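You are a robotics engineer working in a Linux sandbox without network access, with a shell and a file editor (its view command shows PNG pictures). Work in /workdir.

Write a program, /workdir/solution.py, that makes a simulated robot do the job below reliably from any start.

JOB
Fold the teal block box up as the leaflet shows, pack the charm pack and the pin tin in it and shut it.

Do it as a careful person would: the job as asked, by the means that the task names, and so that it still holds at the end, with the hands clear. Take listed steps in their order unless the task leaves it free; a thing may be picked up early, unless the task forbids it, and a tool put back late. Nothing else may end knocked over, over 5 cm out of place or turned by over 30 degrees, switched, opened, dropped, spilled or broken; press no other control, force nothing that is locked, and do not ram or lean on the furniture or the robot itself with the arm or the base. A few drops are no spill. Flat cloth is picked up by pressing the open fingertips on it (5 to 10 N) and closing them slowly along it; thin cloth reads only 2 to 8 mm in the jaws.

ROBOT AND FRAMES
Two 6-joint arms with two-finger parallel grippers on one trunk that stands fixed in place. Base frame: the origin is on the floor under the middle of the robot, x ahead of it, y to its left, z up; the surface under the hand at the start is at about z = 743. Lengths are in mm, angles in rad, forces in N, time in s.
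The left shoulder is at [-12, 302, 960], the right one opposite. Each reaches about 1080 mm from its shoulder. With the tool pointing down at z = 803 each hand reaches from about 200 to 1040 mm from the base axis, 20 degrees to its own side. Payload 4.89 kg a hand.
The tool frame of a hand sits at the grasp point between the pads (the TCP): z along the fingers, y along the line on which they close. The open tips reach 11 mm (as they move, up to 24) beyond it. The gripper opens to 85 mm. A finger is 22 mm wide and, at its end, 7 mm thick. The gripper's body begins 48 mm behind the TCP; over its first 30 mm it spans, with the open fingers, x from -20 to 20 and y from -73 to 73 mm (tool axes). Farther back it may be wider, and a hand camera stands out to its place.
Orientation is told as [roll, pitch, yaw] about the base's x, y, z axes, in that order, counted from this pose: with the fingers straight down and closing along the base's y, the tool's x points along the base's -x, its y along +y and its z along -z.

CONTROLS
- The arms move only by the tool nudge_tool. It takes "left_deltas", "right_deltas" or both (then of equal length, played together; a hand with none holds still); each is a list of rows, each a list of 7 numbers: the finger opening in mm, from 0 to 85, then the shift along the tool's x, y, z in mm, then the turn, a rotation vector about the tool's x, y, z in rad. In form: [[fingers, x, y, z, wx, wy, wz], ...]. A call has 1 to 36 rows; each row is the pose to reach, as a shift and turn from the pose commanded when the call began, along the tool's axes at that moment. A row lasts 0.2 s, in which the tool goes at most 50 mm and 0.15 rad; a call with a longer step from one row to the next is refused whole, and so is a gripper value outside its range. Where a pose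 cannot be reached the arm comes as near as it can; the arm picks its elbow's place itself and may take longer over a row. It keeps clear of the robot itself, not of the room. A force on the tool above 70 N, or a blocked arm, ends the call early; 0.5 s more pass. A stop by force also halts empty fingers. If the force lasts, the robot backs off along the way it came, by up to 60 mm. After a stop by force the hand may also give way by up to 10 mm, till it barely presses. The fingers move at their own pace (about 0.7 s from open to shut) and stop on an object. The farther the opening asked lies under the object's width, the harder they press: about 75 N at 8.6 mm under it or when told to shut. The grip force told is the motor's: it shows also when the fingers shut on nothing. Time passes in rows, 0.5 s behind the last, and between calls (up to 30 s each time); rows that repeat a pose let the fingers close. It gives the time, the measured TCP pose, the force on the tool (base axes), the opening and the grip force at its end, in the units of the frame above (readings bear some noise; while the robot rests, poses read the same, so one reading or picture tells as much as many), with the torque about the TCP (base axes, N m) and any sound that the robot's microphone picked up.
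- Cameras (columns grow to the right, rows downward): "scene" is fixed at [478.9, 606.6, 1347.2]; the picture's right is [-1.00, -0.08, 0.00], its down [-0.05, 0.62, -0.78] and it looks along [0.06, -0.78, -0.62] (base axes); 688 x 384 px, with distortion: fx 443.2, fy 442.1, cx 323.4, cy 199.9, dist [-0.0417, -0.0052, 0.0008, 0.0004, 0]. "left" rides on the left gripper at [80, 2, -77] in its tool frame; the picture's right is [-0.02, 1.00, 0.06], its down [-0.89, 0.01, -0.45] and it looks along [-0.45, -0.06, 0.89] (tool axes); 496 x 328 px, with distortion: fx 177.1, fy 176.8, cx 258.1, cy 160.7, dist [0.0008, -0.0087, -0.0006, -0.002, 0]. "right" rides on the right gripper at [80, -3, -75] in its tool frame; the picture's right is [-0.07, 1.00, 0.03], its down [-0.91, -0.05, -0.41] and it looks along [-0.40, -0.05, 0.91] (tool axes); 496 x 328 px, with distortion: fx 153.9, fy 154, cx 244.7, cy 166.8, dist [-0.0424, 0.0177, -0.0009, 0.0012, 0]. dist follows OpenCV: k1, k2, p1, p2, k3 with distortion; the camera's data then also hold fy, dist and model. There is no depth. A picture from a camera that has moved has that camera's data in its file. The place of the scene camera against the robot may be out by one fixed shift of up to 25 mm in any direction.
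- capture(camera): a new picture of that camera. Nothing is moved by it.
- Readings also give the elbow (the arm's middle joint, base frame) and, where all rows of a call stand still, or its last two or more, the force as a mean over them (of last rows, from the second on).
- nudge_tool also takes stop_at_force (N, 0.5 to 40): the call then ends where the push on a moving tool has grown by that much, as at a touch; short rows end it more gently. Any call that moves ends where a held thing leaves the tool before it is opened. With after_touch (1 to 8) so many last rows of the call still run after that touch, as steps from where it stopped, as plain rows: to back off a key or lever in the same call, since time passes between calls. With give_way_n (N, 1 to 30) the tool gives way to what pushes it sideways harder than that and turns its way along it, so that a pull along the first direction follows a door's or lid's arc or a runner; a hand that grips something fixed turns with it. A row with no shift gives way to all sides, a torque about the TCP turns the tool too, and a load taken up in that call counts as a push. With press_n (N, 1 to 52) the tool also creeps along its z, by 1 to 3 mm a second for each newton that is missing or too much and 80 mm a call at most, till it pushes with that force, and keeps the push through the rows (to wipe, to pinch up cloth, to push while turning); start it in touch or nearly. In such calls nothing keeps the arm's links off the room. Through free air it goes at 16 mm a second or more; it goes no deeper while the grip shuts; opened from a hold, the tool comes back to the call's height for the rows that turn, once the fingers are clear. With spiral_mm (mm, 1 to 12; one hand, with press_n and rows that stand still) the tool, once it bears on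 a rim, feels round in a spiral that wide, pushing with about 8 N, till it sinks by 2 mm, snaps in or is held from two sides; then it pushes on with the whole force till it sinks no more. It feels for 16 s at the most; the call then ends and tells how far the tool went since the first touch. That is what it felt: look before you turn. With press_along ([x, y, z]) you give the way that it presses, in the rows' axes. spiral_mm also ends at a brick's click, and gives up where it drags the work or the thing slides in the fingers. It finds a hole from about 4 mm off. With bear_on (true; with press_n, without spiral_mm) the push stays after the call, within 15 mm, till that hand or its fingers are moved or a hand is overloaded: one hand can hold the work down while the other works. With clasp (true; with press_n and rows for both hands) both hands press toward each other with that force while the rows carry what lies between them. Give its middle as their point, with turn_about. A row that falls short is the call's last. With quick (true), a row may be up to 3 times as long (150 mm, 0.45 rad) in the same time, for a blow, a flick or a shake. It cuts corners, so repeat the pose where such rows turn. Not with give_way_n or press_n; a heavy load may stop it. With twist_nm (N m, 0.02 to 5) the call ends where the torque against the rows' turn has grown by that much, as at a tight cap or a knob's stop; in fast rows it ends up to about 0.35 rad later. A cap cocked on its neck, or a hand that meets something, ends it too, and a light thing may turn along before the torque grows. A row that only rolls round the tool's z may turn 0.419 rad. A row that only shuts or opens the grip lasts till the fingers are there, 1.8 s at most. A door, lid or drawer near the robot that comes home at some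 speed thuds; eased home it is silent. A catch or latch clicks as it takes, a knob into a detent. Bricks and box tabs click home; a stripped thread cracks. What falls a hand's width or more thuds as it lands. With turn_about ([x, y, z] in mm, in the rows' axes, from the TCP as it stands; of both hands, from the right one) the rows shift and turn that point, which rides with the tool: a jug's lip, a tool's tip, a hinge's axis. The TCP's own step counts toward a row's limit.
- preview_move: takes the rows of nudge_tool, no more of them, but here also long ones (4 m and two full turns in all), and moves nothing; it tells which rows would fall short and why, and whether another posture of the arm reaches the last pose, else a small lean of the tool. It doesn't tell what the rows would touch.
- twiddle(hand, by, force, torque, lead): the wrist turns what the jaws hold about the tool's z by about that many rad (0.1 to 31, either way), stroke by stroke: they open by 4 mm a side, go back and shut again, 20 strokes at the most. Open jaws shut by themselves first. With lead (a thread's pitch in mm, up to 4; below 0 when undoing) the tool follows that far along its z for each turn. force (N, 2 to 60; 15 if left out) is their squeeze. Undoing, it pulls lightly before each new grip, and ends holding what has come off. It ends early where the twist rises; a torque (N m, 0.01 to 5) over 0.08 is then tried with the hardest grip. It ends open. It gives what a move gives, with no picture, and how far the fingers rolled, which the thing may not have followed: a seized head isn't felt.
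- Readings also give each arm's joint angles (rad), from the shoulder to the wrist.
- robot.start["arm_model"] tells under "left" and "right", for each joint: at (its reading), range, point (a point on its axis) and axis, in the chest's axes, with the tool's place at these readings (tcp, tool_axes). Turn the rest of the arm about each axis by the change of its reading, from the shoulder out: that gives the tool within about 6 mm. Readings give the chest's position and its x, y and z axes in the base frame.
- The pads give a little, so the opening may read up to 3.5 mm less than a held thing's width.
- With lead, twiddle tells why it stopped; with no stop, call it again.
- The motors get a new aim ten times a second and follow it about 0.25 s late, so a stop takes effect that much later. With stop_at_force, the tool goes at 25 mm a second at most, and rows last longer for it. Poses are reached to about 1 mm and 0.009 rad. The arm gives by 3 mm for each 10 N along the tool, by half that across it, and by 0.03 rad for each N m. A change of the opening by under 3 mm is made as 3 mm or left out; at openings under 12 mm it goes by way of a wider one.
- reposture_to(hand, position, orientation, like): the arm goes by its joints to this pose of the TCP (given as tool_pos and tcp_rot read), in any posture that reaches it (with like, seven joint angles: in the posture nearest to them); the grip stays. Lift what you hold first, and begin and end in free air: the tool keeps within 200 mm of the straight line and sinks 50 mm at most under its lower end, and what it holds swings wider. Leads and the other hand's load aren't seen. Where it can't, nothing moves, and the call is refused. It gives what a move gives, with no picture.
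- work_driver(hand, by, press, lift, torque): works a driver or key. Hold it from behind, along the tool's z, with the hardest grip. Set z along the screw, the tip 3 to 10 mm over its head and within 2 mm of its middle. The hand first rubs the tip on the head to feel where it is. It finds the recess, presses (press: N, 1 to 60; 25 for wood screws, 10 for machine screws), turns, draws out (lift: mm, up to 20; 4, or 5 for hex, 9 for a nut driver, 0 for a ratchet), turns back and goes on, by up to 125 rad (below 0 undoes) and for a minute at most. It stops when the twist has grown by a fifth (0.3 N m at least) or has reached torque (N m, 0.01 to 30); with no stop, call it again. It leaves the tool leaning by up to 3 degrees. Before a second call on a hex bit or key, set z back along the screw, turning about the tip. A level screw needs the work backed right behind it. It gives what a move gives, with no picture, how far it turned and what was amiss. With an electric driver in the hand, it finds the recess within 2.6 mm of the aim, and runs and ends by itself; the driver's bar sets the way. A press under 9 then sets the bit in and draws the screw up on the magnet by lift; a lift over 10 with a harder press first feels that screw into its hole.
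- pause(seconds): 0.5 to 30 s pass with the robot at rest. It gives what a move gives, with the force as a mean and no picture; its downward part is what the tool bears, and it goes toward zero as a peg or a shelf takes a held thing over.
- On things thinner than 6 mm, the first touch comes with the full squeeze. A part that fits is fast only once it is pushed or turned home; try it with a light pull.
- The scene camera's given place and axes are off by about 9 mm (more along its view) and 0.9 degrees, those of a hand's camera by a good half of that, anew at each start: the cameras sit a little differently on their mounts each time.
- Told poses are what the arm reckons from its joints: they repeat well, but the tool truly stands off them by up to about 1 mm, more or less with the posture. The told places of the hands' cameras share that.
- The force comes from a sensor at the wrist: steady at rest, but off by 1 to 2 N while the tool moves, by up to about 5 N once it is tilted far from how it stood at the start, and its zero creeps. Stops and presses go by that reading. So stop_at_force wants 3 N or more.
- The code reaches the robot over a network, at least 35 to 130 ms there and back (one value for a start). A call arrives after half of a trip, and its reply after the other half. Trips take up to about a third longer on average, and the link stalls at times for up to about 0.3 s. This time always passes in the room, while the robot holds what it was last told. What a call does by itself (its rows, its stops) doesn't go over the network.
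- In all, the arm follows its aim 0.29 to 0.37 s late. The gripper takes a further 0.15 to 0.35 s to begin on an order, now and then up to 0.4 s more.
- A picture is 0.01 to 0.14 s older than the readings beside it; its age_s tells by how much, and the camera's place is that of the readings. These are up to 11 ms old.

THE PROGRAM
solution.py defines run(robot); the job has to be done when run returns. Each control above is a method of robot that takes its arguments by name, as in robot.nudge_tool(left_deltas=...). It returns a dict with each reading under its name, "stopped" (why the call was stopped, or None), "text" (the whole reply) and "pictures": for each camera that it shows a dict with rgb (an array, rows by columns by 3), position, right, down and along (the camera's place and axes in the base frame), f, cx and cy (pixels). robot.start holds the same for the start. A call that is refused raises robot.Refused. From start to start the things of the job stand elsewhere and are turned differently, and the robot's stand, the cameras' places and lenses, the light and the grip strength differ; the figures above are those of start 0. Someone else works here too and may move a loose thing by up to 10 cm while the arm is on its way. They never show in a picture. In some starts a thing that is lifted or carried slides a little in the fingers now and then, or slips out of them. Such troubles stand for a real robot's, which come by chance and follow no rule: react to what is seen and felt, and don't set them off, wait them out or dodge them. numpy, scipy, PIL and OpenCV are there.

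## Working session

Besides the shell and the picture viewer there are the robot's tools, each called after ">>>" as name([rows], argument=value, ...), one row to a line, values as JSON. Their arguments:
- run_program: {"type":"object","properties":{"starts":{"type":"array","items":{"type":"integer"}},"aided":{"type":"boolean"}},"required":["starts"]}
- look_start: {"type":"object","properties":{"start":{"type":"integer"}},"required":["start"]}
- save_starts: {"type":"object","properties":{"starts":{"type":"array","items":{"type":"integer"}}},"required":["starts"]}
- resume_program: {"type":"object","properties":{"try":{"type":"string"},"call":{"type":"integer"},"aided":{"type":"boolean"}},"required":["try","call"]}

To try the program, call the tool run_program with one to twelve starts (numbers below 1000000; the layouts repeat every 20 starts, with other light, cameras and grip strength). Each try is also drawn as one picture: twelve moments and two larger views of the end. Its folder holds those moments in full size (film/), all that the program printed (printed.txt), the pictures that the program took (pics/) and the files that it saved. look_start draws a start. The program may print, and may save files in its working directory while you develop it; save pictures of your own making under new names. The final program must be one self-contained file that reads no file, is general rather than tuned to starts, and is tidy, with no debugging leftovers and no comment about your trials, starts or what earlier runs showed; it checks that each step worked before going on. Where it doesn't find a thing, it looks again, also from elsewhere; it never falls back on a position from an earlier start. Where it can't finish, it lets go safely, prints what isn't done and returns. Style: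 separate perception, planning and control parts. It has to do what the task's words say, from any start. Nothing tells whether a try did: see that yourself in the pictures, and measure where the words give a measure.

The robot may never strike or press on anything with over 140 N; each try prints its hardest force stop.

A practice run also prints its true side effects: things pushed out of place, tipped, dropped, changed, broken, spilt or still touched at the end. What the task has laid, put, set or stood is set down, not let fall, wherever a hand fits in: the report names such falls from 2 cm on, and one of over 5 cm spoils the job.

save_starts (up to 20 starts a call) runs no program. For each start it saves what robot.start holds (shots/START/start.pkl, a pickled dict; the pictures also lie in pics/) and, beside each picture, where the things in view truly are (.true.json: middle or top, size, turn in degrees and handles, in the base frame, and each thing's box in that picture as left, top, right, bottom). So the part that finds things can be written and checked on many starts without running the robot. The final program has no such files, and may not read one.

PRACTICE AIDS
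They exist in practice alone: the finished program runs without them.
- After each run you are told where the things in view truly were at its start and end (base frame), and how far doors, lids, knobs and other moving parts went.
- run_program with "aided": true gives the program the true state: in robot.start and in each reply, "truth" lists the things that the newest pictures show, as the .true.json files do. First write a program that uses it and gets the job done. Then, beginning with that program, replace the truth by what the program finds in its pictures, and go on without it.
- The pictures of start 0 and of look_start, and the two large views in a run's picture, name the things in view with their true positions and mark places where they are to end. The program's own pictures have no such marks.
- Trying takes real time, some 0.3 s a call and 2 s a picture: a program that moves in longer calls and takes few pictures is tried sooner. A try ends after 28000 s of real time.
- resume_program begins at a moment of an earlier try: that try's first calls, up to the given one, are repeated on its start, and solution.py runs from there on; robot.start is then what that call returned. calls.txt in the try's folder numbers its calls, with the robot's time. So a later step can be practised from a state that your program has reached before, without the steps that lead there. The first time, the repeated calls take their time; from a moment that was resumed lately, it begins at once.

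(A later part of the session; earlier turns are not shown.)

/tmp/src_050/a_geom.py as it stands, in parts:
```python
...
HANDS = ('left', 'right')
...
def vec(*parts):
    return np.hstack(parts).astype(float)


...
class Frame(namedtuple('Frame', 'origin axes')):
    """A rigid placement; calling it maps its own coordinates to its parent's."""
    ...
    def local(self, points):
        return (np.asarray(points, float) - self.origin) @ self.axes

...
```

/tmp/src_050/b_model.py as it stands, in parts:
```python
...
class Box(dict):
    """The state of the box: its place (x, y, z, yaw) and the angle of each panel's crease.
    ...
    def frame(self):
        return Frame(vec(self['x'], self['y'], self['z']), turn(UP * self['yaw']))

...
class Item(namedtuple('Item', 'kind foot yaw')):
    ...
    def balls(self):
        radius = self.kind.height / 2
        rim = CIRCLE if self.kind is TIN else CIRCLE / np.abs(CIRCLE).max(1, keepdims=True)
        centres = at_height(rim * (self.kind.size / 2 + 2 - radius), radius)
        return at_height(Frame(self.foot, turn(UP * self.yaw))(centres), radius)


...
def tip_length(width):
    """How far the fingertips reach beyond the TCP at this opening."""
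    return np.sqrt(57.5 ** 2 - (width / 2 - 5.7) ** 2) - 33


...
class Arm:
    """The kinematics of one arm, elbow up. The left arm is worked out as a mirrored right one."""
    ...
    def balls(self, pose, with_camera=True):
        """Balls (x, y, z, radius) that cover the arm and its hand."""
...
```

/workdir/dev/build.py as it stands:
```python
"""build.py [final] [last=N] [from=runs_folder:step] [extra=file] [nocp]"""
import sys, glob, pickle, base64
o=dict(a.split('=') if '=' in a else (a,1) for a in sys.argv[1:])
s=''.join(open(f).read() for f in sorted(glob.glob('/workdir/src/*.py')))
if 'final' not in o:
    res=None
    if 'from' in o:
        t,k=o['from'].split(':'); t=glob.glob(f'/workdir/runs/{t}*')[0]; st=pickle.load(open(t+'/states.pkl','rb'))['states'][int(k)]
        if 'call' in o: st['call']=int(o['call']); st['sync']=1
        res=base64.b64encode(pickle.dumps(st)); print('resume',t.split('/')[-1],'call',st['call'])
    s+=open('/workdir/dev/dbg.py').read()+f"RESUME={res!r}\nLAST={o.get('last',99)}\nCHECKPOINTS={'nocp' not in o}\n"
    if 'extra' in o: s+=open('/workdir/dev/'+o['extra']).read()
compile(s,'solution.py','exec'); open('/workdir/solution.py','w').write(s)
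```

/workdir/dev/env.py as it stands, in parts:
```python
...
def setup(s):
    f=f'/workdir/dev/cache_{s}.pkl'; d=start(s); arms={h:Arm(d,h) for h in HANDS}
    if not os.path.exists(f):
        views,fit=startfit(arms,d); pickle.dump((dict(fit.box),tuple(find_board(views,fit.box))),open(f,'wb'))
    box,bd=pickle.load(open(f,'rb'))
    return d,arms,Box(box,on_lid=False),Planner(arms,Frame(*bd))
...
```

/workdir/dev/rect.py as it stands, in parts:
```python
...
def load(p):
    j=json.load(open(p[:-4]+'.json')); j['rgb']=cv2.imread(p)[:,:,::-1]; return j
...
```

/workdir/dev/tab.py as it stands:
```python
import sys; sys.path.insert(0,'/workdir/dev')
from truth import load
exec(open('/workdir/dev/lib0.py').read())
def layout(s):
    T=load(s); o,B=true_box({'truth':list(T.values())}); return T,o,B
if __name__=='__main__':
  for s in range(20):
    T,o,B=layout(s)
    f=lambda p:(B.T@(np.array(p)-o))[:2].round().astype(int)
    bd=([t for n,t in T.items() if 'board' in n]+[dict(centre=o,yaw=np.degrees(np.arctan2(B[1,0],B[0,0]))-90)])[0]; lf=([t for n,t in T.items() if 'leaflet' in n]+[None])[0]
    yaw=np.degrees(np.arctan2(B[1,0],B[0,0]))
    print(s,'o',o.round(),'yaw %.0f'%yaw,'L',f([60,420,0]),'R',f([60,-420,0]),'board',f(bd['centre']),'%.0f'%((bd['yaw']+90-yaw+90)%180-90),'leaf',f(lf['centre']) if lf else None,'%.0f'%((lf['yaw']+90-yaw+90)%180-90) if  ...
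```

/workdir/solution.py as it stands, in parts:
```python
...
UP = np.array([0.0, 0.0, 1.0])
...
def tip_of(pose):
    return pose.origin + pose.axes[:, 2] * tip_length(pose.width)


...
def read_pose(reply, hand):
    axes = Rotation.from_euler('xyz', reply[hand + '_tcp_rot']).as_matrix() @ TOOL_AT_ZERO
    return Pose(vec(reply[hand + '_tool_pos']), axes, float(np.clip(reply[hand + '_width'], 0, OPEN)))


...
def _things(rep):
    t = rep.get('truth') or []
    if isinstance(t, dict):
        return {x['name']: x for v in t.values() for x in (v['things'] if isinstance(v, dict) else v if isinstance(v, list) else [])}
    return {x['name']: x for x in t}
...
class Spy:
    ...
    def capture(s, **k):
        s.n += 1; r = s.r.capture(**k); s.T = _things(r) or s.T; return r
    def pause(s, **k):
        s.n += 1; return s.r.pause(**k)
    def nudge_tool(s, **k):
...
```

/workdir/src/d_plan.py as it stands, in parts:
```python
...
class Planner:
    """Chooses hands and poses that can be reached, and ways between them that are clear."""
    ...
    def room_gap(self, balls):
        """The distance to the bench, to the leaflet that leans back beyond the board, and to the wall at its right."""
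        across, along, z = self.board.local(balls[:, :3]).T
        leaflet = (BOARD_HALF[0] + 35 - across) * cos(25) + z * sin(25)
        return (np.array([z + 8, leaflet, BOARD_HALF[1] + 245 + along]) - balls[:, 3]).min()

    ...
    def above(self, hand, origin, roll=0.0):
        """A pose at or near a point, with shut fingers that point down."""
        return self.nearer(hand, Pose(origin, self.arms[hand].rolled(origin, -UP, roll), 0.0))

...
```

```bash
cd /workdir && cat dev/lg.sh; bash dev/lg.sh 054_start207 12 12 | cut -c1-220
```

```text
#!/bin/bash
# lg.sh [run prefix] [from step] [to step]
d=$(ls -d /workdir/runs/$1* | tail -1); awk -v a=${2:-0} -v b=${3:-99} '/^STEP/{s=$2} s>=a&&s<=b' $d/log.txt | sed -E 's/ +/ /g; s/\[ /[/g; s/ \]/]/g; s/ lag[0-4]\.[0-9]//g; s/row [0-9]+ \((left|right) hand\): //' | python3 -c "
import sys,re
for l in sys.stdin:
    if re.match(r' \d+ t',l): l=re.sub(r'\[[^\]]*\]',lambda m:'['+' '.join(str(round(float(x))) for x in m.group(0)[1:-1].split())+']',l); l=re.sub(r' F \[-?[01] -?[01] -?[01]\]','',l); l=re.sub(r' t\d+','',l,count=1)
    print(l.rstrip()[:170])"
STEP 12 pack the first of the two items call 292
 293 r4 [-2 174 93] lag26.5
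 294 l10 [21 176 215] r10 [-89 -136 216]
 ITEM charm pack [-229.2 -304.1 0.] err [-0.9 -0.6] -1.0
 298 l26 [-26 -336 95] w85.0/85 g0 r26 [-220 -249 236]
 ITEM pin tin [-27.5 -336.9 0.] err [-2.4 -0.1] -8.0
 302 l4 [-27 -334 45] w85.0/85 g0
 303 l13 [-27 -334 6] lag9.0 w85.0/85 g0 FELT
 304 l2 [-27 -334 19] w85.0/85 g0
 305 l1 [-28 -338 13] w59.3/59 g0
 306 l1 [-28 -338 12] w56.4/56 g0
 307 l1 [-28 -339 12] w53.3/53 g0
 308 l1 [-28 -339 11] w50.4/50 g0
 309 l1 [-28 -339 11] w48.9/47 g40
 310 l4 [-28 -339 25] lag63.8 w46.8/47 g1 the held thing left the tool
FAILED stopped in the held thing left the tool; the commanded pose is now the measured one
 311 l4 [-28 -339 110] w46.8/47 g1
 312 r2 [-220 -249 246]
 313 l2 [-27 -335 96] w85.0/85 g0 r2 [-219 -249 235]
 ITEM pin tin [-30.4 -335.3 0.] err [-2.4 -0.6] -9.0
 317 l4 [-31 -333 47] w85.0/85 g0
 318 l13 [-31 -333 6] lag9.0 F [2 0 0] w85.0/85 g0 FELT
 319 l2 [-31 -333 20] w85.0/85 g0
 320 l1 [-31 -337 13] w59.3/59 g0
 321 l1 [-31 -338 12] w56.4/56 g0
 322 l1 [-31 -338 12] w53.3/53 g0
 323 l1 [-31 -338 11] w49.9/50 g0
 324 l1 [-31 -338 11] w48.9/47 g82
 325 l4 [-31 -338 30] lag58.7 w46.3/47 g0 the held thing left the tool
FAILED stopped in the held thing left the tool; the commanded pose is now the measured one
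 326 l4 [-31 -338 110] w46.3/47 g0
 327 r2 [-219 -249 246]
 328 l2 [-30 -333 97] w85.0/85 g0 r2 [-219 -249 236]
 ITEM pin tin [-32.5 -334.9 0.] err [-2.9 -0.1] -8.0
 332 l4 [-32 -333 47] w85.0/85 g0
 333 l13 [-32 -333 6] lag9.0 w85.0/85 g0 FELT
 334 l2 [-32 -333 20] w85.0/85 g0
 335 l1 [-33 -337 13] w59.3/59 g0
 336 l1 [-33 -337 12] w56.4/56 g0
 337 l1 [-33 -338 12] w53.3/53 g0
 338 l1 [-33 -338 11] w50.4/50 g0
 339 l1 [-33 -338 11] w48.9/47 g82
 340 l4 [-33 -338 30] lag58.2 w46.8/47 g0 the held thing left the tool
FAILED stopped in the held thing left the tool; the commanded pose is now the measured one
 341 l3 [-33 -338 110] w46.8/47 g0
 342 r2 [-219 -249 246]
END item err [0.5 2.7 -0.2] 0.2 wt 87/93 iw 92/86 lbe 92/87 cha [-0.9 -0.6] pin [-0.9 0.9]
```

```bash
cd /workdir && bash dev/lg.sh 054_start203 12 13 | cut -c1-220
```

```text
STEP 12 pack the first of the two items call 267
 268 r4 [0 198 95] lag29.0 bw=6
 269 l12 [19 133 216] r12 [-20 -194 216]
 ITEM pin tin [148.8 -325.6 0.] err [-5.7 5.4] -17.0
 273 l26 [145 -325 94] w85.0/85 g0 r26 [-97 -340 236]
 ITEM pin tin [146.8 -332.3 0.] err [-3.2 -1.1] -17.0
 277 l4 [144 -332 44] w85.0/85 g0
 278 l13 [144 -332 4] lag8.6 w85.0/85 g0 FELT
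 279 l2 [144 -332 17] w85.0/85 g0
 280 l1 [145 -335 10] w59.1/59 g0
 281 l1 [145 -335 9] w55.9/56 g0
 282 l1 [145 -336 9] w53.2/53 g0
 283 l1 [145 -336 8] w50.0/50 g0
 284 l1 [145 -336 8] w47.5/47 g3
 285 l1 [145 -336 8] w47.5/44 g27
 286 l4 [145 -336 86] w44.0/44 g0 the held thing left the tool
FAILED stopped in the held thing left the tool; the commanded pose is now the measured one
 287 l2 [145 -336 110] w44.0/44 g0
 288 r2 [-97 -340 246]
 289 l2 [146 -331 97] w85.0/85 g0 r2 [-97 -340 236]
 ITEM pin tin [145.3 -334.3 0.] err [-3.2 -0.6] -15.0
 293 l4 [145 -333 47] w85.0/85 g0
 294 l13 [145 -333 4] lag8.1 F [0 1 2] w85.0/85 g0 FELT
 295 l2 [144 -333 18] w85.0/85 g0
 296 l1 [146 -336 10] w59.1/59 g0
 297 l1 [146 -336 9] w55.9/56 g0
 298 l1 [146 -336 9] w53.2/53 g0
 299 l1 [146 -336 8] w50.0/50 g0
 300 l1 [146 -336 8] w47.5/47 g3
 301 l1 [146 -336 8] w47.5/44 g27
 302 l4 [146 -337 86] w47.5/44 g27
 303 l10 [0 -36 88] w47.5/44 g28
 match 0.90 cpu 0.2
 OBS 306 err [-1.2 1. -0.3] 0.4 wt 87/94 iw 92/86 rbe 103/98
 307 l6 [0 -37 29] w47.5/44 g27
 308 l11 [1 -37 11] lag12.1 F [-1 2 0] w47.5/44 g27 FELT
 309 l1 [0 -36 14] w60.8/60 g0
 310 l4 [0 -36 112] w60.8/60 g0
 match 0.90 cpu 0.2
 OBS 313 err [-0.7 0.9 -0.3] 0.4 wt 87/94 iw 92/86 rbe 102/98
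 ITEM pin tin [0.3 -34.5 3.] err [-2.4 1.1] -23.0
END item err [-0.7 0.9 -0.3] 0.4 wt 87/94 iw 92/86 rbe 102/98 cha [-2.2 2.9] pin [-2.4 1.1]
STEP 13 pack the second item call 314
 315 l8 [-59 -240 96] lag31.8 w85.0/85 g0 r8 [-227 -430 271] lag26.4 the arm was blocked
FAILED stopped in the arm was blocked; the commanded pose is now the measured one
 316 l2 [-57 -238 109] w85.0/85 g0
 317 r2 [-226 -430 280]
 318 l2 [-65 -266 93] w85.0/85 g0 r2 [-241 -424 277] lag23.3 the arm was blocked (forearm on something outside)
FAILED stopped in the arm was blocked (forearm on something outside); the commanded pose is now the measured one
 319 l2 [-65 -266 110] w85.0/85 g0
 320 r2 [-241 -424 288]
 321 l2 [-65 -268 98] lag7.1 w85.0/85 g0 r2 [-244 -423 282] lag24.7 the arm was blocked (forearm on something outside)
FAILED stopped in the arm was blocked (forearm on something outside); the commanded pose is now the measured one
 322 l2 [-66 -268 110] w85.0/85 g0
 323 r2 [-244 -423 292]
END item err [-0.7 0.9 -0.3] 0.4 wt 87/94 iw 92/86 rbe 102/98 cha [-2.2 2.9] pin [-2.4 1.1]
```

```bash
cd /workdir && ls runs/054_start207/pics | tail -12; ls runs/054_start207/film; sed -n 305,312p runs/054_start207/calls.txt | cut -c1-400; grep -h -A3 "w5[0-3].[0-9]/5[0-3]" runs/054_start2{04,06,13}/log.txt | sed -E 's/ +/ /g' | cut -c1-120 | head -40
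```

```text
346_left.json
346_left.png
347_right.json
347_right.png
348_scene.json
348_scene.png
361_left.json
361_left.png
362_right.json
362_right.png
363_scene.json
363_scene.png
00_0s.png
01_29s.png
02_70s.png
03_116s.png
04_160s.png
05_204s.png
06_268s.png
07_312s.png
08_356s.png
09_414s.png
10_450s.png
11_512s.png
305 464.4 s nudge_tool
306 466.0 s nudge_tool
307 467.6 s nudge_tool
308 469.1 s nudge_tool
309 470.7 s nudge_tool
310 471.3 s nudge_tool
311 472.8 s nudge_tool
312 473.9 s nudge_tool
 76 t123 l1 [-76.3 54.4 32.2] lag0.7 F [ 0.6 -0. -0.1] w50.7/50 g0 ls=86 lbe=143 
 77 t126 l14 [-75.4 54.3 102.3] lag1.0 F [ 0.3 -0.2 -0.8] w50.7/50 g0 ls=90 lbe=98 
 match 0.95 cpu 0.4
 OBS 80 err [-0.2 -0.1 -0. ] 0.1 lbe 89/98
END err [-0.2 -0.1 -0. ] 0.1 lbe 89/98
--
 83 t134 l9 [168.2 126.1 100.4] lag0.5 F [0.2 0.3 0. ] w50.7/50 g0 
 84 t136 r11 [ -0.2 -14.6 106.8] lag0.7 F [ 0.2 -0.2 -0.8] 
 match 0.82 cpu 0.2
 OBS 87 err [-0.1 -1.1 -0. ] 0.1 lbe 89/98
--
 91 t146 l13 [77.1 54.4 31.8] lag0.4 F [-0.6 0.3 0.3] w50.7/50 g0 rs=84 rbe=142 
 92 t148 l1 [77.9 54.1 28.5] lag0.8 F [ 1.2 -0.4 0.6] w12.0/12 g1 rs=92 rbe=169 
 93 t149 l1 [77.2 54.2 31.7] lag0.2 F [-0.6 0. 0.2] w49.9/50 g0 rs=85 rbe=143 
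 94 t153 l14 [ 78.2 54.8 101.9] lag1.1 F [-0.2 -0.4 -0.9] w49.7/50 g0 rs=89 rbe=89 
--
 307 t478 r1 [ 126. -182.6 3.9] lag0.2 F [ 0.2 0.4 -0.6] w53.3/53 g0 
 308 t480 r1 [ 126. -182.6 3.2] lag0.2 F [-0. 0.4 -0.6] w49.9/50 g0 
 309 t481 r1 [ 126. -182.6 3.4] lag0.4 F [-0.1 0.4 0.3] w48.4/47 g6 row 1 (right hand): the held thing left the tool
 310 t482 r1 [ 126. -182.6 3.4] lag0.4 F [-0. 0.2 -0.6] w48.4/47 g4 
--
 67 t100 l16 [-166.5 124.3 102.8] lag2.1 F [ 0.4 -0.8 -0.1] w50.0/50 g0 
 68 t102 r10 [ -0.4 -14.9 105.7] lag0.8 F [ 0.9 0.8 -1.7] 
 match 0.98 cpu 0.2
 OBS 71 err [0.7 0.4 0.2] 0.2
--
 75 t111 l13 [-77.5 52.9 32.9] lag1.9 F [ 0.6 -0.4 -0.1] w50.0/50 g0 lbe=144 
 76 t117 l1 [-77.5 52.5 29.5] lag2.2 F [-0.2 -1.4 0.6] w12.0/12 g0 lbe=168 
 77 t118 l1 [-77.4 52.3 32.6] lag2.2 F [ 0.7 -0.5 -0.6] w50.0/50 g0 ls=86 lbe=144 
 78 t122 l14 [-77.3 52.5 102.3] lag1.8 F [ 0.3 -0.7 -0.6] w50.0/50 g0 ls=89 lbe=97 
 match 0.97 cpu 0.4
 OBS 81 err [ 0.5 -0. 0.2] 0.2 lbe 90/97
END err [ 0.5 -0. 0.2] 0.2 lbe 90/97
--
 84 t129 l12 [167.5 124.9 101.7] lag1.3 F [ 0.5 -1.1 -0.4] w50.0/50 g0 
 85 t132 r11 [ -0. -14.6 105.9] lag0.6 F [-0.5 -0.6 -1.1] 
 match 0.95 cpu 0.2
 OBS 88 err [ 0.3 -0.7 0.2] 0.1 lbe 90/97
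--
 92 t141 l13 [77.6 53.3 32.3] lag1.2 F [-0.3 -0.4 0.3] w50.0/50 g0 rs=86 rbe=145 
```

```bash
cd /workdir && for r in 204 206 209 210 213 219; do echo == $r; bash dev/lg.sh 054_start$r 12 13 | grep -v " g0$\|match\|OBS\|END" | grep "ITEM\|g[0-9]\+\|FAIL" | cut -c1-90; done; python3 -c "
from PIL import Image
a=Image.open('runs/054_start207/pics/361_left.png'); b=Image.open('runs/054_start207/pics/363_scene.png')
c=Image.new('RGB',(a.width+b.width,max(a.height,b.height))); c.paste(a,(0,0)); c.paste(b,(a.width,0)); c.save('/tmp/v.png')"
```

```text
== 204
 268 r4 [-1 200 92] lag28.5
 ITEM charm pack [92.1 -315.9 0.] err [-0.9 0.1] 4.0
 ITEM charm pack [92.1 -315.9 0.] err [-0.9 0.1] 4.0
 278 r13 [93 -316 0] lag8.8 F [0 0 2] w84.8/85 g0 FELT
 283 r1 [92 -316 4] w55.6/55 g3
 284 r1 [92 -316 4] w55.6/52 g33
 285 r4 [92 -316 82] w55.6/52 g33
 286 r15 [0 -34 87] w55.6/52 g34
 290 r6 [0 -34 26] w55.6/52 g33
 291 r11 [0 -34 7] lag11.4 w55.6/52 g32 FELT
 ITEM charm pack [-0.8 -33.5 3.] err [-0.6 -0.] 0.0
 ITEM pin tin [126.5 -181.9 0.] err [0.6 0.6] -29.0
 303 r13 [126 -183 0] lag7.2 w85.0/85 g0 FELT
 309 r1 [126 -183 3] w48.4/47 g6 the held thing left the tool
 310 r1 [126 -183 3] w48.4/47 g4
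 311 r1 [126 -183 4] w48.4/44 g39
 312 r4 [126 -182 81] w48.4/44 g39
 313 r8 [0 34 85] w48.4/44 g39
 317 r6 [0 34 25] w48.4/44 g39
 318 r11 [0 34 7] lag11.4 w48.4/44 g39 FELT
 ITEM pin tin [-1.8 39.5 3.] err [-1.9 5.2] -39.0
== 206
 286 r4 [-1 174 95] lag26.2
 ITEM pin tin [95.7 -346.4 0.] err [-3.4 -2.3] 1.0
 292 r13 [92 -347 6] lag9.4 F [-2 -1 2] w85.0/85 g1 FELT
 297 r1 [96 -347 13] F [-2 -1 1] w53.2/50 g24
 298 r4 [96 -347 91] F [-2 -1 0] w53.2/50 g23
 299 r12 [3 37 91] F [0 0 -3] w53.2/50 g24
 303 r6 [3 38 32] F [0 -1 -2] w53.2/50 g23
 304 r11 [3 38 16] lag13.8 w53.2/50 g24 FELT
 ITEM pin tin [5.1 39.5 3.] err [0.5 0.] 21.0
 311 l21 [67 -254 94] F [2 0 -1] w85.0/85 g0 r21 [-76 -384 236]
 ITEM charm pack [64.4 -255.2 0.] err [-0.4 -0.3] -2.0
 316 l13 [67 -254 4] lag9.4 F [2 0 0] w85.0/85 g0 FELT
 321 l1 [66 -257 9] w57.6/55 g12
 322 l4 [66 -256 86] F [2 0 -2] w57.6/55 g12
 323 l7 [0 -36 90] F [2 0 -1] w57.6/55 g12
 327 l6 [0 -37 29] w57.6/55 g12
 328 l11 [0 -36 12] lag11.7 F [2 0 0] w57.6/55 g12 FELT
 ITEM charm pack [0.4 -33. 3.] err [-1.1 1.4] 2.0
== 209
 297 r4 [-2 200 101] lag19.9
 298 l22 [-91 488 95] w85.0/85 g0 r22 [-228 -245 236]
 ITEM charm pack None
 ITEM charm pack [-111.8 -334.9 0.] err [0.6 -0.2] -2.0
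 ITEM charm pack [-111.8 -334.9 0.] err [0.6 -0.2] -2.0
 311 r13 [-112 -335 0] lag8.4 w84.8/85 g0 FELT
 315 r1 [-113 -334 5] w60.4/58 g11
 316 r1 [-113 -334 5] w60.4/55 g30
 317 r4 [-113 -334 82] w60.4/55 g30
 318 r11 [2 34 86] w60.4/55 g29
 322 r6 [2 33 26] w60.4/55 g29
 323 r11 [2 34 8] lag11.6 w60.4/55 g30 FELT
 ITEM charm pack [1.9 34.6 3.] err [-0.6 0.9] 1.0
 ITEM pin tin [-219.6 -301.6 0.] err [3.1 -2.7] 5.0
 ITEM pin tin [-220.6 -299.7 0.] err [1.6 -1.2] 5.0
 339 r13 [-218 -301 2] lag7.9 w85.0/85 g1 FELT
 343 r1 [-220 -299 7] w53.5/53 g2
 344 r1 [-220 -299 7] w53.5/50 g19
 345 r4 [-220 -299 85] w53.5/50 g19
 346 r22 [0 -35 88] w53.5/50 g19
 350 r6 [0 -35 28] w53.5/50 g19
 351 r11 [0 -35 10] lag11.5 w53.5/50 g19 FELT
 ITEM pin tin [0.6 -33.8 3.] err [0.8 3.5] -22.0
== 210
 272 r4 [-2 176 93] lag27.4
 ITEM pin tin [-68. -362.8 0.] err [3.7 1.1] 16.0
 278 r13 [-67 -363 -1] lag6.6 F [-1 -1 2] w85.0/85 g0 FELT
 282 r1 [-67 -363 3] w54.0/53 g2
 283 r1 [-67 -363 4] w54.0/50 g18
 284 r4 [-67 -363 82] w54.0/50 g18
 285 r11 [-34 0 86] w54.0/50 g18
 289 r6 [-35 0 26] w54.0/50 g18
 290 r11 [-35 0 6] lag10.1 F [-1 0 2] w54.0/50 g18 FELT
 ITEM pin tin [-34.1 0.7 3.] err [3.7 2.2] -20.0
 297 l16 [-145 -243 90] w84.8/85 g0 r16 [-303 -399 276]
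 ITEM charm pack [-144.6 -244.3 0.] err [1.2 1.1] 2.0
 302 l13 [-140 -245 0] lag9.8 F [0 1 2] w84.8/85 g0 FELT
 307 l1 [-140 -244 4] w55.6/55 g1
 308 l1 [-140 -244 4] w55.6/52 g15
 309 l4 [-140 -245 82] w55.6/52 g15
 310 l9 [33 0 86] w55.6/52 g15
 314 l6 [33 0 26] w55.6/52 g16
 315 l11 [32 0 7] lag11.5 w55.2/52 g16 FELT
 ITEM charm pack [28.6 0.2 3.] err [1.1 1.3] -2.0
== 213
 271 r4 [-1 175 94] lag26.4
 ITEM pin tin [183.9 -257.8 0.] err [-0.3 -1.4] 3.0
 277 r13 [183 -258 7] lag10.1 w85.0/85 g0 FELT
 282 r1 [190 -256 13] w50.5/50 g1
 283 r1 [189 -256 13] F [1 -2 -1] w49.5/47 g18
 284 r4 [189 -256 91] w49.5/47 g18
 285 r36 [33 -78 91] w49.5/47 g18
 286 r14 [-1 -38 92] w49.5/47 g17
 290 r6 [-1 -39 33] w49.5/47 g18
 291 r11 [0 -39 16] lag13.0 F [-1 0 2] w49.5/47 g18 FELT
 ITEM pin tin [-2.4 -32.6 3.] err [-3.2 -0.2] 14.0
 ITEM charm pack [94.1 -264.6 0.] err [0.2 -0.4] 1.0
 303 r13 [93 -264 4] lag8.8 F [0 0 2] w85.0/85 g0 FELT
 305 r1 [95 -265 10] w65.3/64 g2
 306 r1 [95 -265 10] w65.3/61 g12
 307 r1 [95 -265 10] w65.3/58 g21
 308 r4 [95 -265 88] w65.3/58 g20
 309 r36 [1 36 93] w64.7/58 g21
 313 r6 [1 36 33] w64.7/58 g20
 314 r11 [1 36 13] lag11.5 w64.7/58 g21 FELT
 ITEM charm pack [-0.1 34. 3.] err [-0.7 -0.6] 2.0
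== 219
 287 r4 [-1 174 97] lag26.1 F [-2 0 1]
 ITEM charm pack [125.9 -345.9 0.] err [0.2 -1.5] -10.0
 ITEM charm pack [124.9 -348.6 0.] err [-1.3 -4.] -6.0
 297 r13 [125 -348 -1] lag7.4 w85.0/85 g0 FELT
 300 r1 [125 -348 4] w61.6/61 g1
 301 r1 [125 -348 4] w60.5/58 g6
 302 r1 [125 -348 4] w60.5/55 g14
 303 r4 [124 -349 82] w60.5/55 g14
 304 r14 [-1 -34 86] w60.5/55 g14
 308 r6 [0 -34 26] w60.5/55 g13
 309 r11 [-1 -35 14] lag17.7 w60.5/55 g14 FELT
 ITEM charm pack [-0.6 -34.1 3.] err [1.8 -1.2] 1.0
 ITEM pin tin [69.4 -232.3 0.] err [3.7 2.5] 41.0
 321 r13 [71 -233 -1] lag6.6 w85.0/85 g0 FELT
 325 r1 [71 -233 3] w53.2/53 g1
 327 r1 [70 -232 3] F [0 -1 2] w49.7/47 g18
 328 r4 [70 -232 80] w49.7/47 g18
 329 r8 [1 35 84] w49.7/47 g18
 333 r6 [0 34 25] w49.7/47 g18
 334 r11 [0 34 6] lag10.3 w49.7/47 g18 FELT
 ITEM pin tin [0.8 34.1 3.] err [1.8 3.5] 21.0
```

View /tmp/v.png

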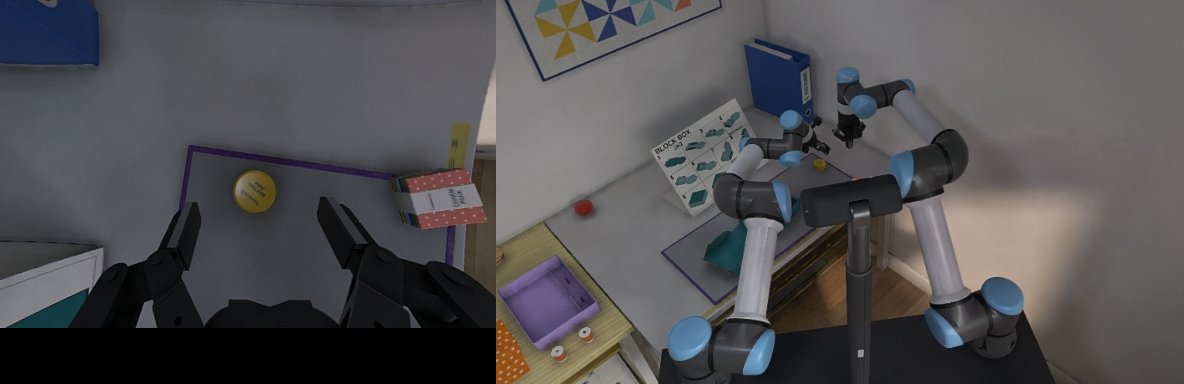

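```bash
cd /workdir && cat dev/dbg.py | head -90; sed -n 1,59p src/e_control.py
```

```text
# ======== development wrapper
import pickle, base64, time as _time, traceback
np.set_printoptions(suppress=True, precision=1, linewidth=200)
_NAMES = {'front': 'front wall', 'top': 'wall top', 'inner': 'inner wall', 'back': 'back wall', 'lid': 'lid', 'flap': 'lid flap'}
for _su, _s in ((-1, 'left'), (1, 'right')):
    _NAMES['side', _su] = _s + ' side'; _NAMES['wing', _su] = _s + ' lid wing'
    _NAMES['ear', _su, 1] = _s + ' back ear'; _NAMES['ear', _su, -1] = _s + ' front ear'
_LOG = []
def log(*a): _LOG.append(' '.join(str(x) for x in a))
def _things(rep):
    t = rep.get('truth') or []
    if isinstance(t, dict):
        return {x['name']: x for v in t.values() for x in (v['things'] if isinstance(v, dict) else v if isinstance(v, list) else [])}
    return {x['name']: x for x in t}
def _short(n): return ''.join(w[0] for w in n.split())
def _angles(T): return {k: T['teal block box ' + n]['now'] for k, n in _NAMES.items() if 'now' in T.get('teal block box ' + n, {})}
def _true_place(T):
    piv = {'back wall': (0, 86.5), 'front wall': (0, -86.5), 'left side': (-81.5, 0), 'right side': (81.5, 0)}
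    A = [(0, 0)]; b = T['teal block box']; B = [b['centre'][:2]]
    for n, uv in piv.items():
        if 'teal block box ' + n in T: A.append(uv); B.append(T['teal block box ' + n]['pivot'][:2])
    A = np.array(A, float); B = np.array(B); a = A - A.mean(0); c = B - B.mean(0)
    th = np.degrees(np.arctan2((a[:, 0] * c[:, 1] - a[:, 1] * c[:, 0]).sum(), (a * c).sum()))
    return vec(B.mean(0) - turn(UP * th)[:2, :2] @ A.mean(0), b['foot_top_z'][0]), th
class Spy:
    def __init__(s, robot, first):
        s.r = robot; s.start = robot.start; s.Refused = robot.Refused; s.n = first; s.T = _things(robot.start); s.job = None; s.prev = {}
    def capture(s, **k):
        s.n += 1; r = s.r.capture(**k); s.T = _things(r) or s.T; return r
    def pause(s, **k):
        s.n += 1; return s.r.pause(**k)
    def nudge_tool(s, **k):
        s.n += 1; r = s.r.nudge_tool(**k); s.T = _things(r); j = s.job; fr = j.box.frame(); o = []
        for h in HANDS:
            if h + '_deltas' in k:
                row = k[h + '_deltas'][-1]; a = j.rig.aims[h]; p = read_pose(r, h)
                o += [h[0] + str(len(k[h + '_deltas'])), fr.local(tip_of(p)), 'lag%.1f' % np.linalg.norm(a.origin + a.axes @ row[1:4] - p.origin), 'F', vec(r[h + '_force']) @ fr.axes] + (['w%.1f/%.0f g%.0f' % (p.width, row[0], r[h + '_grip_force'])] if p.width > 1 else [])
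        A = _angles(s.T); ch = ['%s=%.0f' % (_short(_NAMES[n]), a) for n, a in A.items() if abs(a - s.prev.get(n, 0)) > 1.5]
        s.prev.update({n: a for n, a in A.items() if abs(a - s.prev.get(n, 0)) > 1.5}); tilt = s.T.get('teal block box', {}).get('tilt') or 0
        log('  ', s.n, 't%.0f' % r['time_s'], *o, *ch, 'tilt%s' % tilt if tilt > 1 else '', r.get('heard') or '', (r['stopped'] or '').replace('the force on the tool changed by as much as was asked', 'FELT;').split(';')[0][11:90])
        return r
def _report(job, tag):
    T = job.rig.robot.T; b = job.box; o = [tag]
    if 'teal block box' in T:
        p, th = _true_place(T); o += ['err', -b.frame().local(p), '%.1f' % ((b['yaw'] - th + 180) % 360 - 180)]
    else: o += [b.frame().origin, '%.1f' % b['yaw']]
    A = _angles(T)
    o += ['%s %.0f%s' % (_short(n), b[k], '/%.0f' % A[k] if k in A else '') for k, n in _NAMES.items() if (abs(b[k] - A[k]) > 3 if k in A else b[k] and not A)]
    for k, it in job.planner.items.items():
        if k.name in T and 'item' in tag: o += [k.name[:3], it.foot[:2] - T[k.name]['centre'][:2]]
    log(*o)
_track = track_box
def track_box(views, box, *a, **k):
    t = _time.process_time(); f = _track(views, box, *a, **k); log('   match %.2f cpu %.1f' % (f.match, _time.process_time() - t)); return f
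_observe = Job.observe
def _obs(self, *a, **k):
    _SEEN.append((self.rig.robot.n, dict(self.box), a, {x: y for x, y in self.rig.reply.items() if x not in ('pictures', 'truth', 'text')}, tuple(self.rig.mounts)))
    try: return _observe(self, *a, **k)
    finally: _report(self, '   OBS %d' % self.rig.robot.n); _TRUE[self.rig.robot.n] = self.rig.robot.T
Job.observe = _obs; _SEEN = []; _TRUE = {}
def _dump(j):
    return dict(box=dict(j.box), board=tuple(j.planner.board), items=[(k.name, it.foot, it.yaw) for k, it in j.planner.items.items()], pinning=j.pinning, packed=[k.name for k in j.packed], mounts=tuple(j.rig.mounts), aims={h: tuple(p) for h, p in j.rig.aims.items()},
                start={k: j.rig.robot.start[k] for k in ('arm_model', 'chest position')})
def run(robot):
    st = pickle.loads(base64.b64decode(RESUME)) if RESUME else None
    spy = Spy(robot, st['call'] if st else 0)
    if st: spy.start = {**st['start'], **robot.start}
    job = spy.job = Job(spy); states = {}
    if st:
        job.box = Box({'on_lid': False, **st['box']}); job.packed = [k for k in (PACK, TIN) if k.name in st.get('packed', ())]; job.planner.board = Frame(*st['board']); job.pinning = st['pinning']; job.rig.mounts = Mounts(*st['mounts']); job.rig.aims = {h: Pose(*p) for h, p in st['aims'].items()}
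        for n, f, y in st['items']: k = PACK if n == PACK.name else TIN; job.planner.items[k] = Item(k, f, y)
        if st.get('sync'): job.rig.aims = {h: job.rig.pose(h)._replace(width=job.rig.pose(h).width * (job.rig.pose(h).width > 4)) for h in HANDS}
    done = []; t0 = _time.time()
    try:
        for i, (name, step) in enumerate(job.steps()):
            if st and i < st['step']: continue
            if i and CHECKPOINTS:
                job.rig.reply = spy.pause(seconds=0.5); states[i] = dict(_dump(job), call=spy.n, step=i)
            if i > LAST: break
            log('STEP', i, name, 'call', spy.n)
            def logged(step=step):
                try: return step()
                except StepFailed as e: log('FAILED', e); print('step', i, 'failed:', str(e)[:100]); raise
            reason = attempt(job, logged); _report(job, 'END item' if i in (0, 12, 13) else 'END')
            if reason: print('GAVE UP', name); break
        else: print('ALL DONE')
    except Exception: print(traceback.format_exc()[-900:])
    finally:
# ---------------------------------------------------------------------------------- control

class Rig:
    """Moves the arms, and reads their senses and the cameras."""

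    ROWS, ROW_TURN = 36, 0.14
    GIVE = 0.3    # mm for each newton from the side

    def __init__(self, robot):
        self.robot, self.reply = robot, robot.start
        self.arms = {hand: Arm(robot.start, hand) for hand in HANDS}
        self.aims = {hand: self.pose(hand) for hand in HANDS}
        self.mounts = TOLD_MOUNTS
        self.sounds = ''
        self.laden = False

    def pose(self, hand):
        return read_pose(self.reply, hand)

    def force(self, hand):
        return vec(self.reply[hand + '_force'])

    def views(self, pictures=None):
        pictures = pictures or {name: self.robot.capture(camera=name)['pictures'][name] for name in CAMERAS}
        return [View(name, picture, self.mounts.values[CAMERAS.index(name)],
                     np.vstack([self.arms[hand].balls(self.pose(hand), hand != name) for hand in HANDS]))
                for name, picture in pictures.items()]

    def resync(self, hand):
        """Takes the measured pose for the commanded one, as after a stop or once a hand is free."""
        self.aims[hand] = self.pose(hand)._replace(width=self.aims[hand].width)

    def row(self, hand, pose):
        start = self.aims[hand]
        shift = (pose.origin - start.origin) @ start.axes
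        return vec(round(pose.width, 2), shift, turn_between(start.axes, pose.axes)).tolist()

    def nudge(self, tracks, **options):
        rows = {hand + '_deltas': [self.row(hand, pose) for pose in track] for hand, track in tracks.items()}
        try:
            self.reply = self.robot.nudge_tool(**rows, **options)
        except self.robot.Refused as refusal:
            raise StepFailed(f'a move was refused: {refusal}')
        self.sounds += self.reply.get('heard') or ''
        for hand, track in tracks.items():
            self.aims[hand] = track[-1]
            if self.reply['stopped']:
                self.resync(hand)
        return self.reply['stopped']

    def play(self, tracks, **options):
        """Plays tracks of equal length, a pose to a row. Gives why they were stopped, or None.

        Card that ceases to lean on open fingers is reported as a lost load; the tracks then go on.
        """
        done = false_alarms = 0
        while done < min(map(len, tracks.values())):
            stopped = self.nudge({hand: track[done:done + self.ROWS] for hand, track in tracks.items()}, **options)
            lost = re.search(r'row (\d+).*left the tool', stopped or '')
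```

```bash
cd /workdir && python3 dev/build.py && cat >> solution.py <<'E'

def run(robot):
    import cv2
    def tin(r):
        T=_things(r); t=T.get('pin tin',{}); return {k:t.get(k) for k in ('centre','size','tilt','foot_top_z')}
    def show(tag,r):
        p=read_pose(r,'left'); print(tag,tip_of(p),'tcp',p.origin,'w',r['left_width'],'g',r['left_grip_force'],r['left_force'],tin(r),(r.get('stopped') or '')[:60])
        return p
    p=show('start',robot.start); print(p.axes.T.round(2).tolist())
    r=robot.nudge_tool(left_deltas=[[46.8,0,0,0,0,0,0]]); show('grip',r)
    r=robot.pause(seconds=1); show('pause',r)
    r=robot.capture(camera='left')
    up=UP@p.axes
    for i in range(6):
        r=robot.nudge_tool(left_deltas=[[46.8,*(up*4),0,0,0]]); show('up',r)
    r=robot.capture(camera='left')
E
```

```text
(no output)
```

>>> resume_program(try="054_start207", call=308, aided=true)

```text
start 207: the program ran to its end; ended at 477 s after 10 calls; force stops 0; side effects: kit tin is still touched; picture: runs/055_start207/film.png
truly, at the start (base frame, mm): teal block box middle [703.0, 215.0, 745.0], turned 55.0 degrees; charm pack middle [824.0, -142.0, 754.0], turned -31.0 degrees; teal block box inside top [702.0, 216.0, 746.0], turned 55.0 degrees; pin tin middle [969.0, 2.0, 756.0], turned 8.0 degrees; teal block box right back ear middle [672.0, 368.0, 745.0], turned to 0.0 degrees (shut 90.0, open 0.0); teal block box right lid wing middle [574.0, 423.0, 745.0], turned to 0.0 degrees (shut 90.0, open 0.0); teal block box back wall middle [610.0, 279.0, 745.0], turned to -0.0 degrees (shut 90.0, open 0.0); teal block box right side middle [765.0, 304.0, 745.0], turned to -0.0 degrees (shut 90.0, open 0.0); teal block box lid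 middle [521.0, 341.0, 745.0], turned to 0.0 degrees (shut 90.0, open 0.0); purple-edged project board middle [700.0, 218.0, 739.0], turned -51.0 degrees; block box leaflet middle [970.0, 429.0, 867.0], turned -46.0 degrees; teal block box lid flap middle [437.0, 400.0, 745.0], turned to 0.0 degrees (shut 90.0, open 0.0); teal block box left back ear middle [549.0, 190.0, 745.0], turned to 0.0 degrees (shut 90.0, open 0.0); teal block box left lid wing middle [463.0, 263.0, 745.0], turned to 0.0 degrees (shut 90.0, open 0.0); teal block box right front ear middle [857.0, 239.0, 745.0], turned to -0.0 degrees (shut 90.0, open 0.0); teal block box left side middle [641.0, 126.0, 745.0], turned to -0.0 degrees (shut 90.0, open 0.0)
truly, at the end (base frame, mm): teal block box middle [711.0, 218.0, 745.0], turned 54.0 degrees; charm pack middle [825.0, -142.0, 754.0], turned -31.0 degrees; teal block box inside top [709.0, 219.0, 746.0], turned 54.0 degrees; pin tin middle [969.0, 2.0, 776.0], turned 8.0 degrees; teal block box front wall middle [781.0, 168.0, 771.0], turned to 89.5 degrees (shut 90.0, open 0.0); teal block box wall top middle [779.0, 170.0, 798.0], turned to 93.2 degrees (shut 90.0, open 0.0); teal block box inner wall middle [775.0, 172.0, 771.0], turned to 86.0 degrees (shut 90.0, open 0.0); teal block box left side middle [663.0, 152.0, 771.0], turned to 90.0 degrees (shut 90.0, open 0.0); purple-edged project board middle [703.0, 219.0, 739.0], turned -52.0 degrees; teal block box right side middle [758.0, 285.0, 771.0], turned to 89.9 degrees (shut 90.0, open 0.0); teal block box left back ear middle [611.0, 225.0, 771.0], turned to 87.2 degrees (shut 90.0, open 0.0); block box leaflet middle [970.0, 429.0, 867.0], turned -46.0 degrees; teal block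 box right back ear middle [674.0, 309.0, 771.0], turned to 91.6 degrees (shut 90.0, open 0.0); teal block box back wall middle [619.0, 284.0, 749.0], turned to 8.7 degrees (shut 90.0, open 0.0)
truly, parts that move: teal block box right back ear turns from 90 (shut) to 0 (open) degrees: 0 at the start, -78.9 to 167.9 on the way, 91.6 at the end; teal block box right lid wing turns from 90 (shut) to 0 (open) degrees: 0 at the start, 0 to 172 on the way, 97.3 at the end; teal block box back wall turns from 90 (shut) to 0 (open) degrees: -0 at the start, -1.1 to 90.5 on the way, 8.7 at the end; teal block box right side turns from 90 (shut) to 0 (open) degrees: -0 at the start, -0 to 162 on the way, 89.9 at the end; teal block box lid turns from 90 (shut) to 0 (open) degrees: 0 at the start, -1.7 to 1 on the way, -0.8 at the end; teal block box lid flap turns from 90 (shut) to 0 (open) degrees: 0 at the start, 0 to 101.9 on the way, 50.8 at the end; teal block box left back ear turns from 90 (shut) to 0 (open) degrees: 0 at the start, -78.9 to 166.8 on the way, 87.2 at the end; teal block box left lid wing turns from 90 (shut) to 0 (open) degrees: 0 at the start, 0 to 172 on the way, 97 at the end
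start [969.2   1.4 754. ] tcp [960.7   8.6 771.9] w 50.4 g 0.2 [0.7, 0.8, -0.4] {'centre': [969.0, 2.0, 756.0], 'size': [49.0, 49.0, 25.0], 'tilt': 0, 'foot_top_z': [743.0, 768.0]} 
[[0.65, -0.55, 0.53], [-0.65, -0.76, 0.0], [0.4, -0.34, -0.85]]
grip [969.2   1.4 754.2] tcp [960.6   8.7 772.3] w 48.9 g 81.8 [0.7, 0.9, -0.2] {'centre': [969.0, 1.0, 756.0], 'size': [49.0, 49.0, 25.0], 'tilt': 0, 'foot_top_z': [743.0, 768.0]} 
pause [969.    1.8 754.2] tcp [960.4   9.1 772.3] w 48.9 g 81.8 [0.7, 1.1, 1.7] {'centre': [969.0, 1.0, 756.0], 'size': [49.0, 49.0, 25.0], 'tilt': 0, 'foot_top_z': [743.0, 768.0]} 
up [969.    1.4 757.2] tcp [960.4   8.7 775.3] w 48.9 g 7.5 [0.9, 0.9, -0.6] {'centre': [969.0, 2.0, 757.0], 'size': [49.0, 49.0, 25.0], 'tilt': 0, 'foot_top_z': [744.0, 769.0]} stopped in row 1 (left hand): the held thing left the tool; 
up [969.    1.4 760.8] tcp [960.4   8.7 778.9] w 48.9 g 21.0 [0.6, 0.8, -0.9] {'centre': [969.0, 2.0, 760.0], 'size': [49.0, 49.0, 25.0], 'tilt': 0, 'foot_top_z': [748.0, 773.0]} 
up [969.2   1.5 764.7] tcp [960.6   8.8 782.9] w 48.9 g 21.1 [0.7, 0.6, -1.4] {'centre': [969.0, 2.0, 764.0], 'size': [49.0, 49.0, 25.0], 'tilt': 0, 'foot_top_z': [752.0, 777.0]} 
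up [969.1   1.6 768.5] tcp [960.5   8.9 786.7] w 48.9 g 20.5 [1.2, 0.4, -0.7] {'centre': [969.0, 2.0, 768.0], 'size': [49.0, 49.0, 25.0], 'tilt': 0, 'foot_top_z': [756.0, 781.0]} 
up [969.2   1.8 772.6] tcp [960.6   9.1 790.7] w 48.9 g 19.8 [0.6, 0.8, -1.5] {'centre': [969.0, 2.0, 772.0], 'size': [49.0, 49.0, 25.0], 'tilt': 0, 'foot_top_z': [760.0, 785.0]} 
up [969.4   1.6 776.8] tcp [960.8   8.9 794.9] w 48.9 g 20.3 [1.0, 0.9, -1.0] {'centre': [969.0, 2.0, 776.0], 'size': [49.0, 49.0, 25.0], 'tilt': 0, 'foot_top_z': [764.0, 789.0]}
```

```bash
cd /workdir; cat > /tmp/t.py <<'E'
exec(open('/workdir/dev/env.py').read())
import pickle
st=pickle.load(open('runs/054_start203/states.pkl','rb'))
st=st[13] if 13 in st else st['states'][13]
arms={h:Arm(st['start'],h) for h in HANDS}; board=Frame(*st['board']); box=Box(st['box']); P=Planner(arms,board)
print(board.origin,np.degrees(np.arctan2(board.axes[1,0],board.axes[0,0])))
for tip in ((-227,-430,271),(-241,-424,277),(-244,-423,282),(-97,-340,236)):
    p=P.above('right',box.frame()(tip)+UP*tip_length(0)); b=arms['right'].balls(p); L=board.local(b[:,:3]); i=np.argmin(L[:,1]-b[:,3])
    print(tip,P.room_gap(b),L[i],b[i], (L[:,1]-b[:,3]).min())
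    o=np.argsort(L[:,1]-b[:,3])[:12]; print(np.c_[L[o],L[o,1]-b[o,3]].round().tolist())
for s in range(20):
    T,o,B=layout(s); d,arms,box,P=setup(s)
    y=np.degrees(np.arctan2(P.board.axes[1,0],P.board.axes[0,0]))
    print(s,P.board.origin.round(),round(y),{n[:8]:(P.board.local(vec(t['centre']))[:2].round().tolist(),None if t.get('yaw') is None else round((t['yaw']+90-y+45)%90-45)) for n,t in T.items() if not n.startswith('teal') and n not in('charm pack','pin tin') and 'board' not in n})
E
python3 /tmp/t.py 2>&1 | cut -c1-330
```

```text
[711.8 243.4 750.7] 37.12507205655738
(-227, -430, 271) 102.9411676101576 [-425.2 -474.1  537.3] [ 658.9 -391.2 1288.    46. ] -520.0588323898423
[[-425.0, -474.0, 537.0, -520.0], [-413.0, -456.0, 537.0, -502.0], [-409.0, -449.0, 537.0, -495.0], [-443.0, -436.0, 541.0, -482.0], [-393.0, -424.0, 537.0, -470.0], [-473.0, -417.0, 545.0, -463.0], [-232.0, -436.0, 396.0, -462.0], [-284.0, -440.0, 353.0, -460.0], [-260.0, -403.0, 537.0, -449.0], [-278.0, -430.0, 333.0, -449.0],
(-241, -424, 277) 109.38575554550926 [-439.6 -467.6  543.3] [ 643.6 -394.8 1294.    46. ] -513.6142444544907
[[-440.0, -468.0, 543.0, -514.0], [-428.0, -449.0, 543.0, -495.0], [-423.0, -443.0, 543.0, -489.0], [-457.0, -430.0, 547.0, -476.0], [-407.0, -418.0, 543.0, -464.0], [-246.0, -431.0, 402.0, -457.0], [-487.0, -410.0, 551.0, -456.0], [-298.0, -435.0, 359.0, -455.0], [-274.0, -398.0, 543.0, -444.0], [-292.0, -424.0, 339.0, -443.0],
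(-244, -423, 282) 110.54257568449435 [-442.7 -466.5  548.3] [ 640.4 -395.7 1299.    46. ] -512.4574243155057
[[-443.0, -466.0, 548.0, -512.0], [-431.0, -448.0, 548.0, -494.0], [-426.0, -442.0, 548.0, -488.0], [-460.0, -429.0, 552.0, -475.0], [-410.0, -417.0, 548.0, -463.0], [-249.0, -430.0, 407.0, -456.0], [-490.0, -409.0, 556.0, -455.0], [-301.0, -434.0, 364.0, -454.0], [-277.0, -397.0, 548.0, -443.0], [-295.0, -424.0, 344.0, -443.0],
(-97, -340, 236) 155.2167807552994 [-280.5 -411.6  502.3] [ 736.5 -254.1 1253.    46. ] -457.5782159621008
[[-281.0, -412.0, 502.0, -458.0], [-272.0, -391.0, 502.0, -437.0], [-269.0, -384.0, 502.0, -430.0], [-305.0, -378.0, 503.0, -424.0], [-338.0, -364.0, 503.0, -410.0], [-258.0, -356.0, 502.0, -402.0], [-371.0, -351.0, 503.0, -397.0], [-404.0, -337.0, 504.0, -383.0], [-247.0, -329.0, 502.0, -375.0], [-148.0, -352.0, 318.0, -372.0],
0 [ 530. -105.  751.] -7 {}
1 [638.  -4. 747.] 4 {}
2 [630.  41. 745.] 4 {}
3 [713. 245. 750.] 37 {'block bo': ([321.0, 90.0], -4)}
4 [714.  26. 741.] 3 {}
5 [740.  -3. 749.] 5 {}
6 [790. 120. 754.] 39 {}
7 [697. 213. 746.] 40 {}
8 [692. 146. 755.] 32 {'block bo': ([313.0, -4.0], 4)}
9 [454. -25. 745.] 0 {'block bo': ([325.0, -91.0], -5)}
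10 [730. 188. 753.] 32 {}
11 [507. 153. 748.] 16 {'block bo': ([299.0, 25.0], -5)}
12 [ 417. -111.  744.] 2 {'block bo': ([334.0, -9.0], 2)}
13 [733. 177. 755.] 37 {}
14 [488. -40. 760.] 3 {'block bo': ([331.0, -73.0], 1)}
15 [560. 118. 739.] 12 {'block bo': ([308.0, -75.0], -6)}
16 [719. 155. 754.] 37 {}
17 [708.  64. 759.] 11 {}
18 [412.  -2. 736.] -2 {'block bo': ([316.0, -95.0], -7)}
19 [718.  83. 742.] 5 {}
```

```bash
cd /workdir && ls runs/054_start203/film | tail -1; python3 -c "
from PIL import Image
a=Image.open('runs/054_start203/film.png'); print(a.size); w,h=a.size; a.crop((0,int(h*0.55),w,h)).save('/tmp/v.png')"; grep -l "something outside" runs/*/log.txt runs/*/printed.txt 2>/dev/null
```

```text
11_512s.png
(1280, 1000)
runs/054_start203/log.txt
runs/054_start203/printed.txt
```

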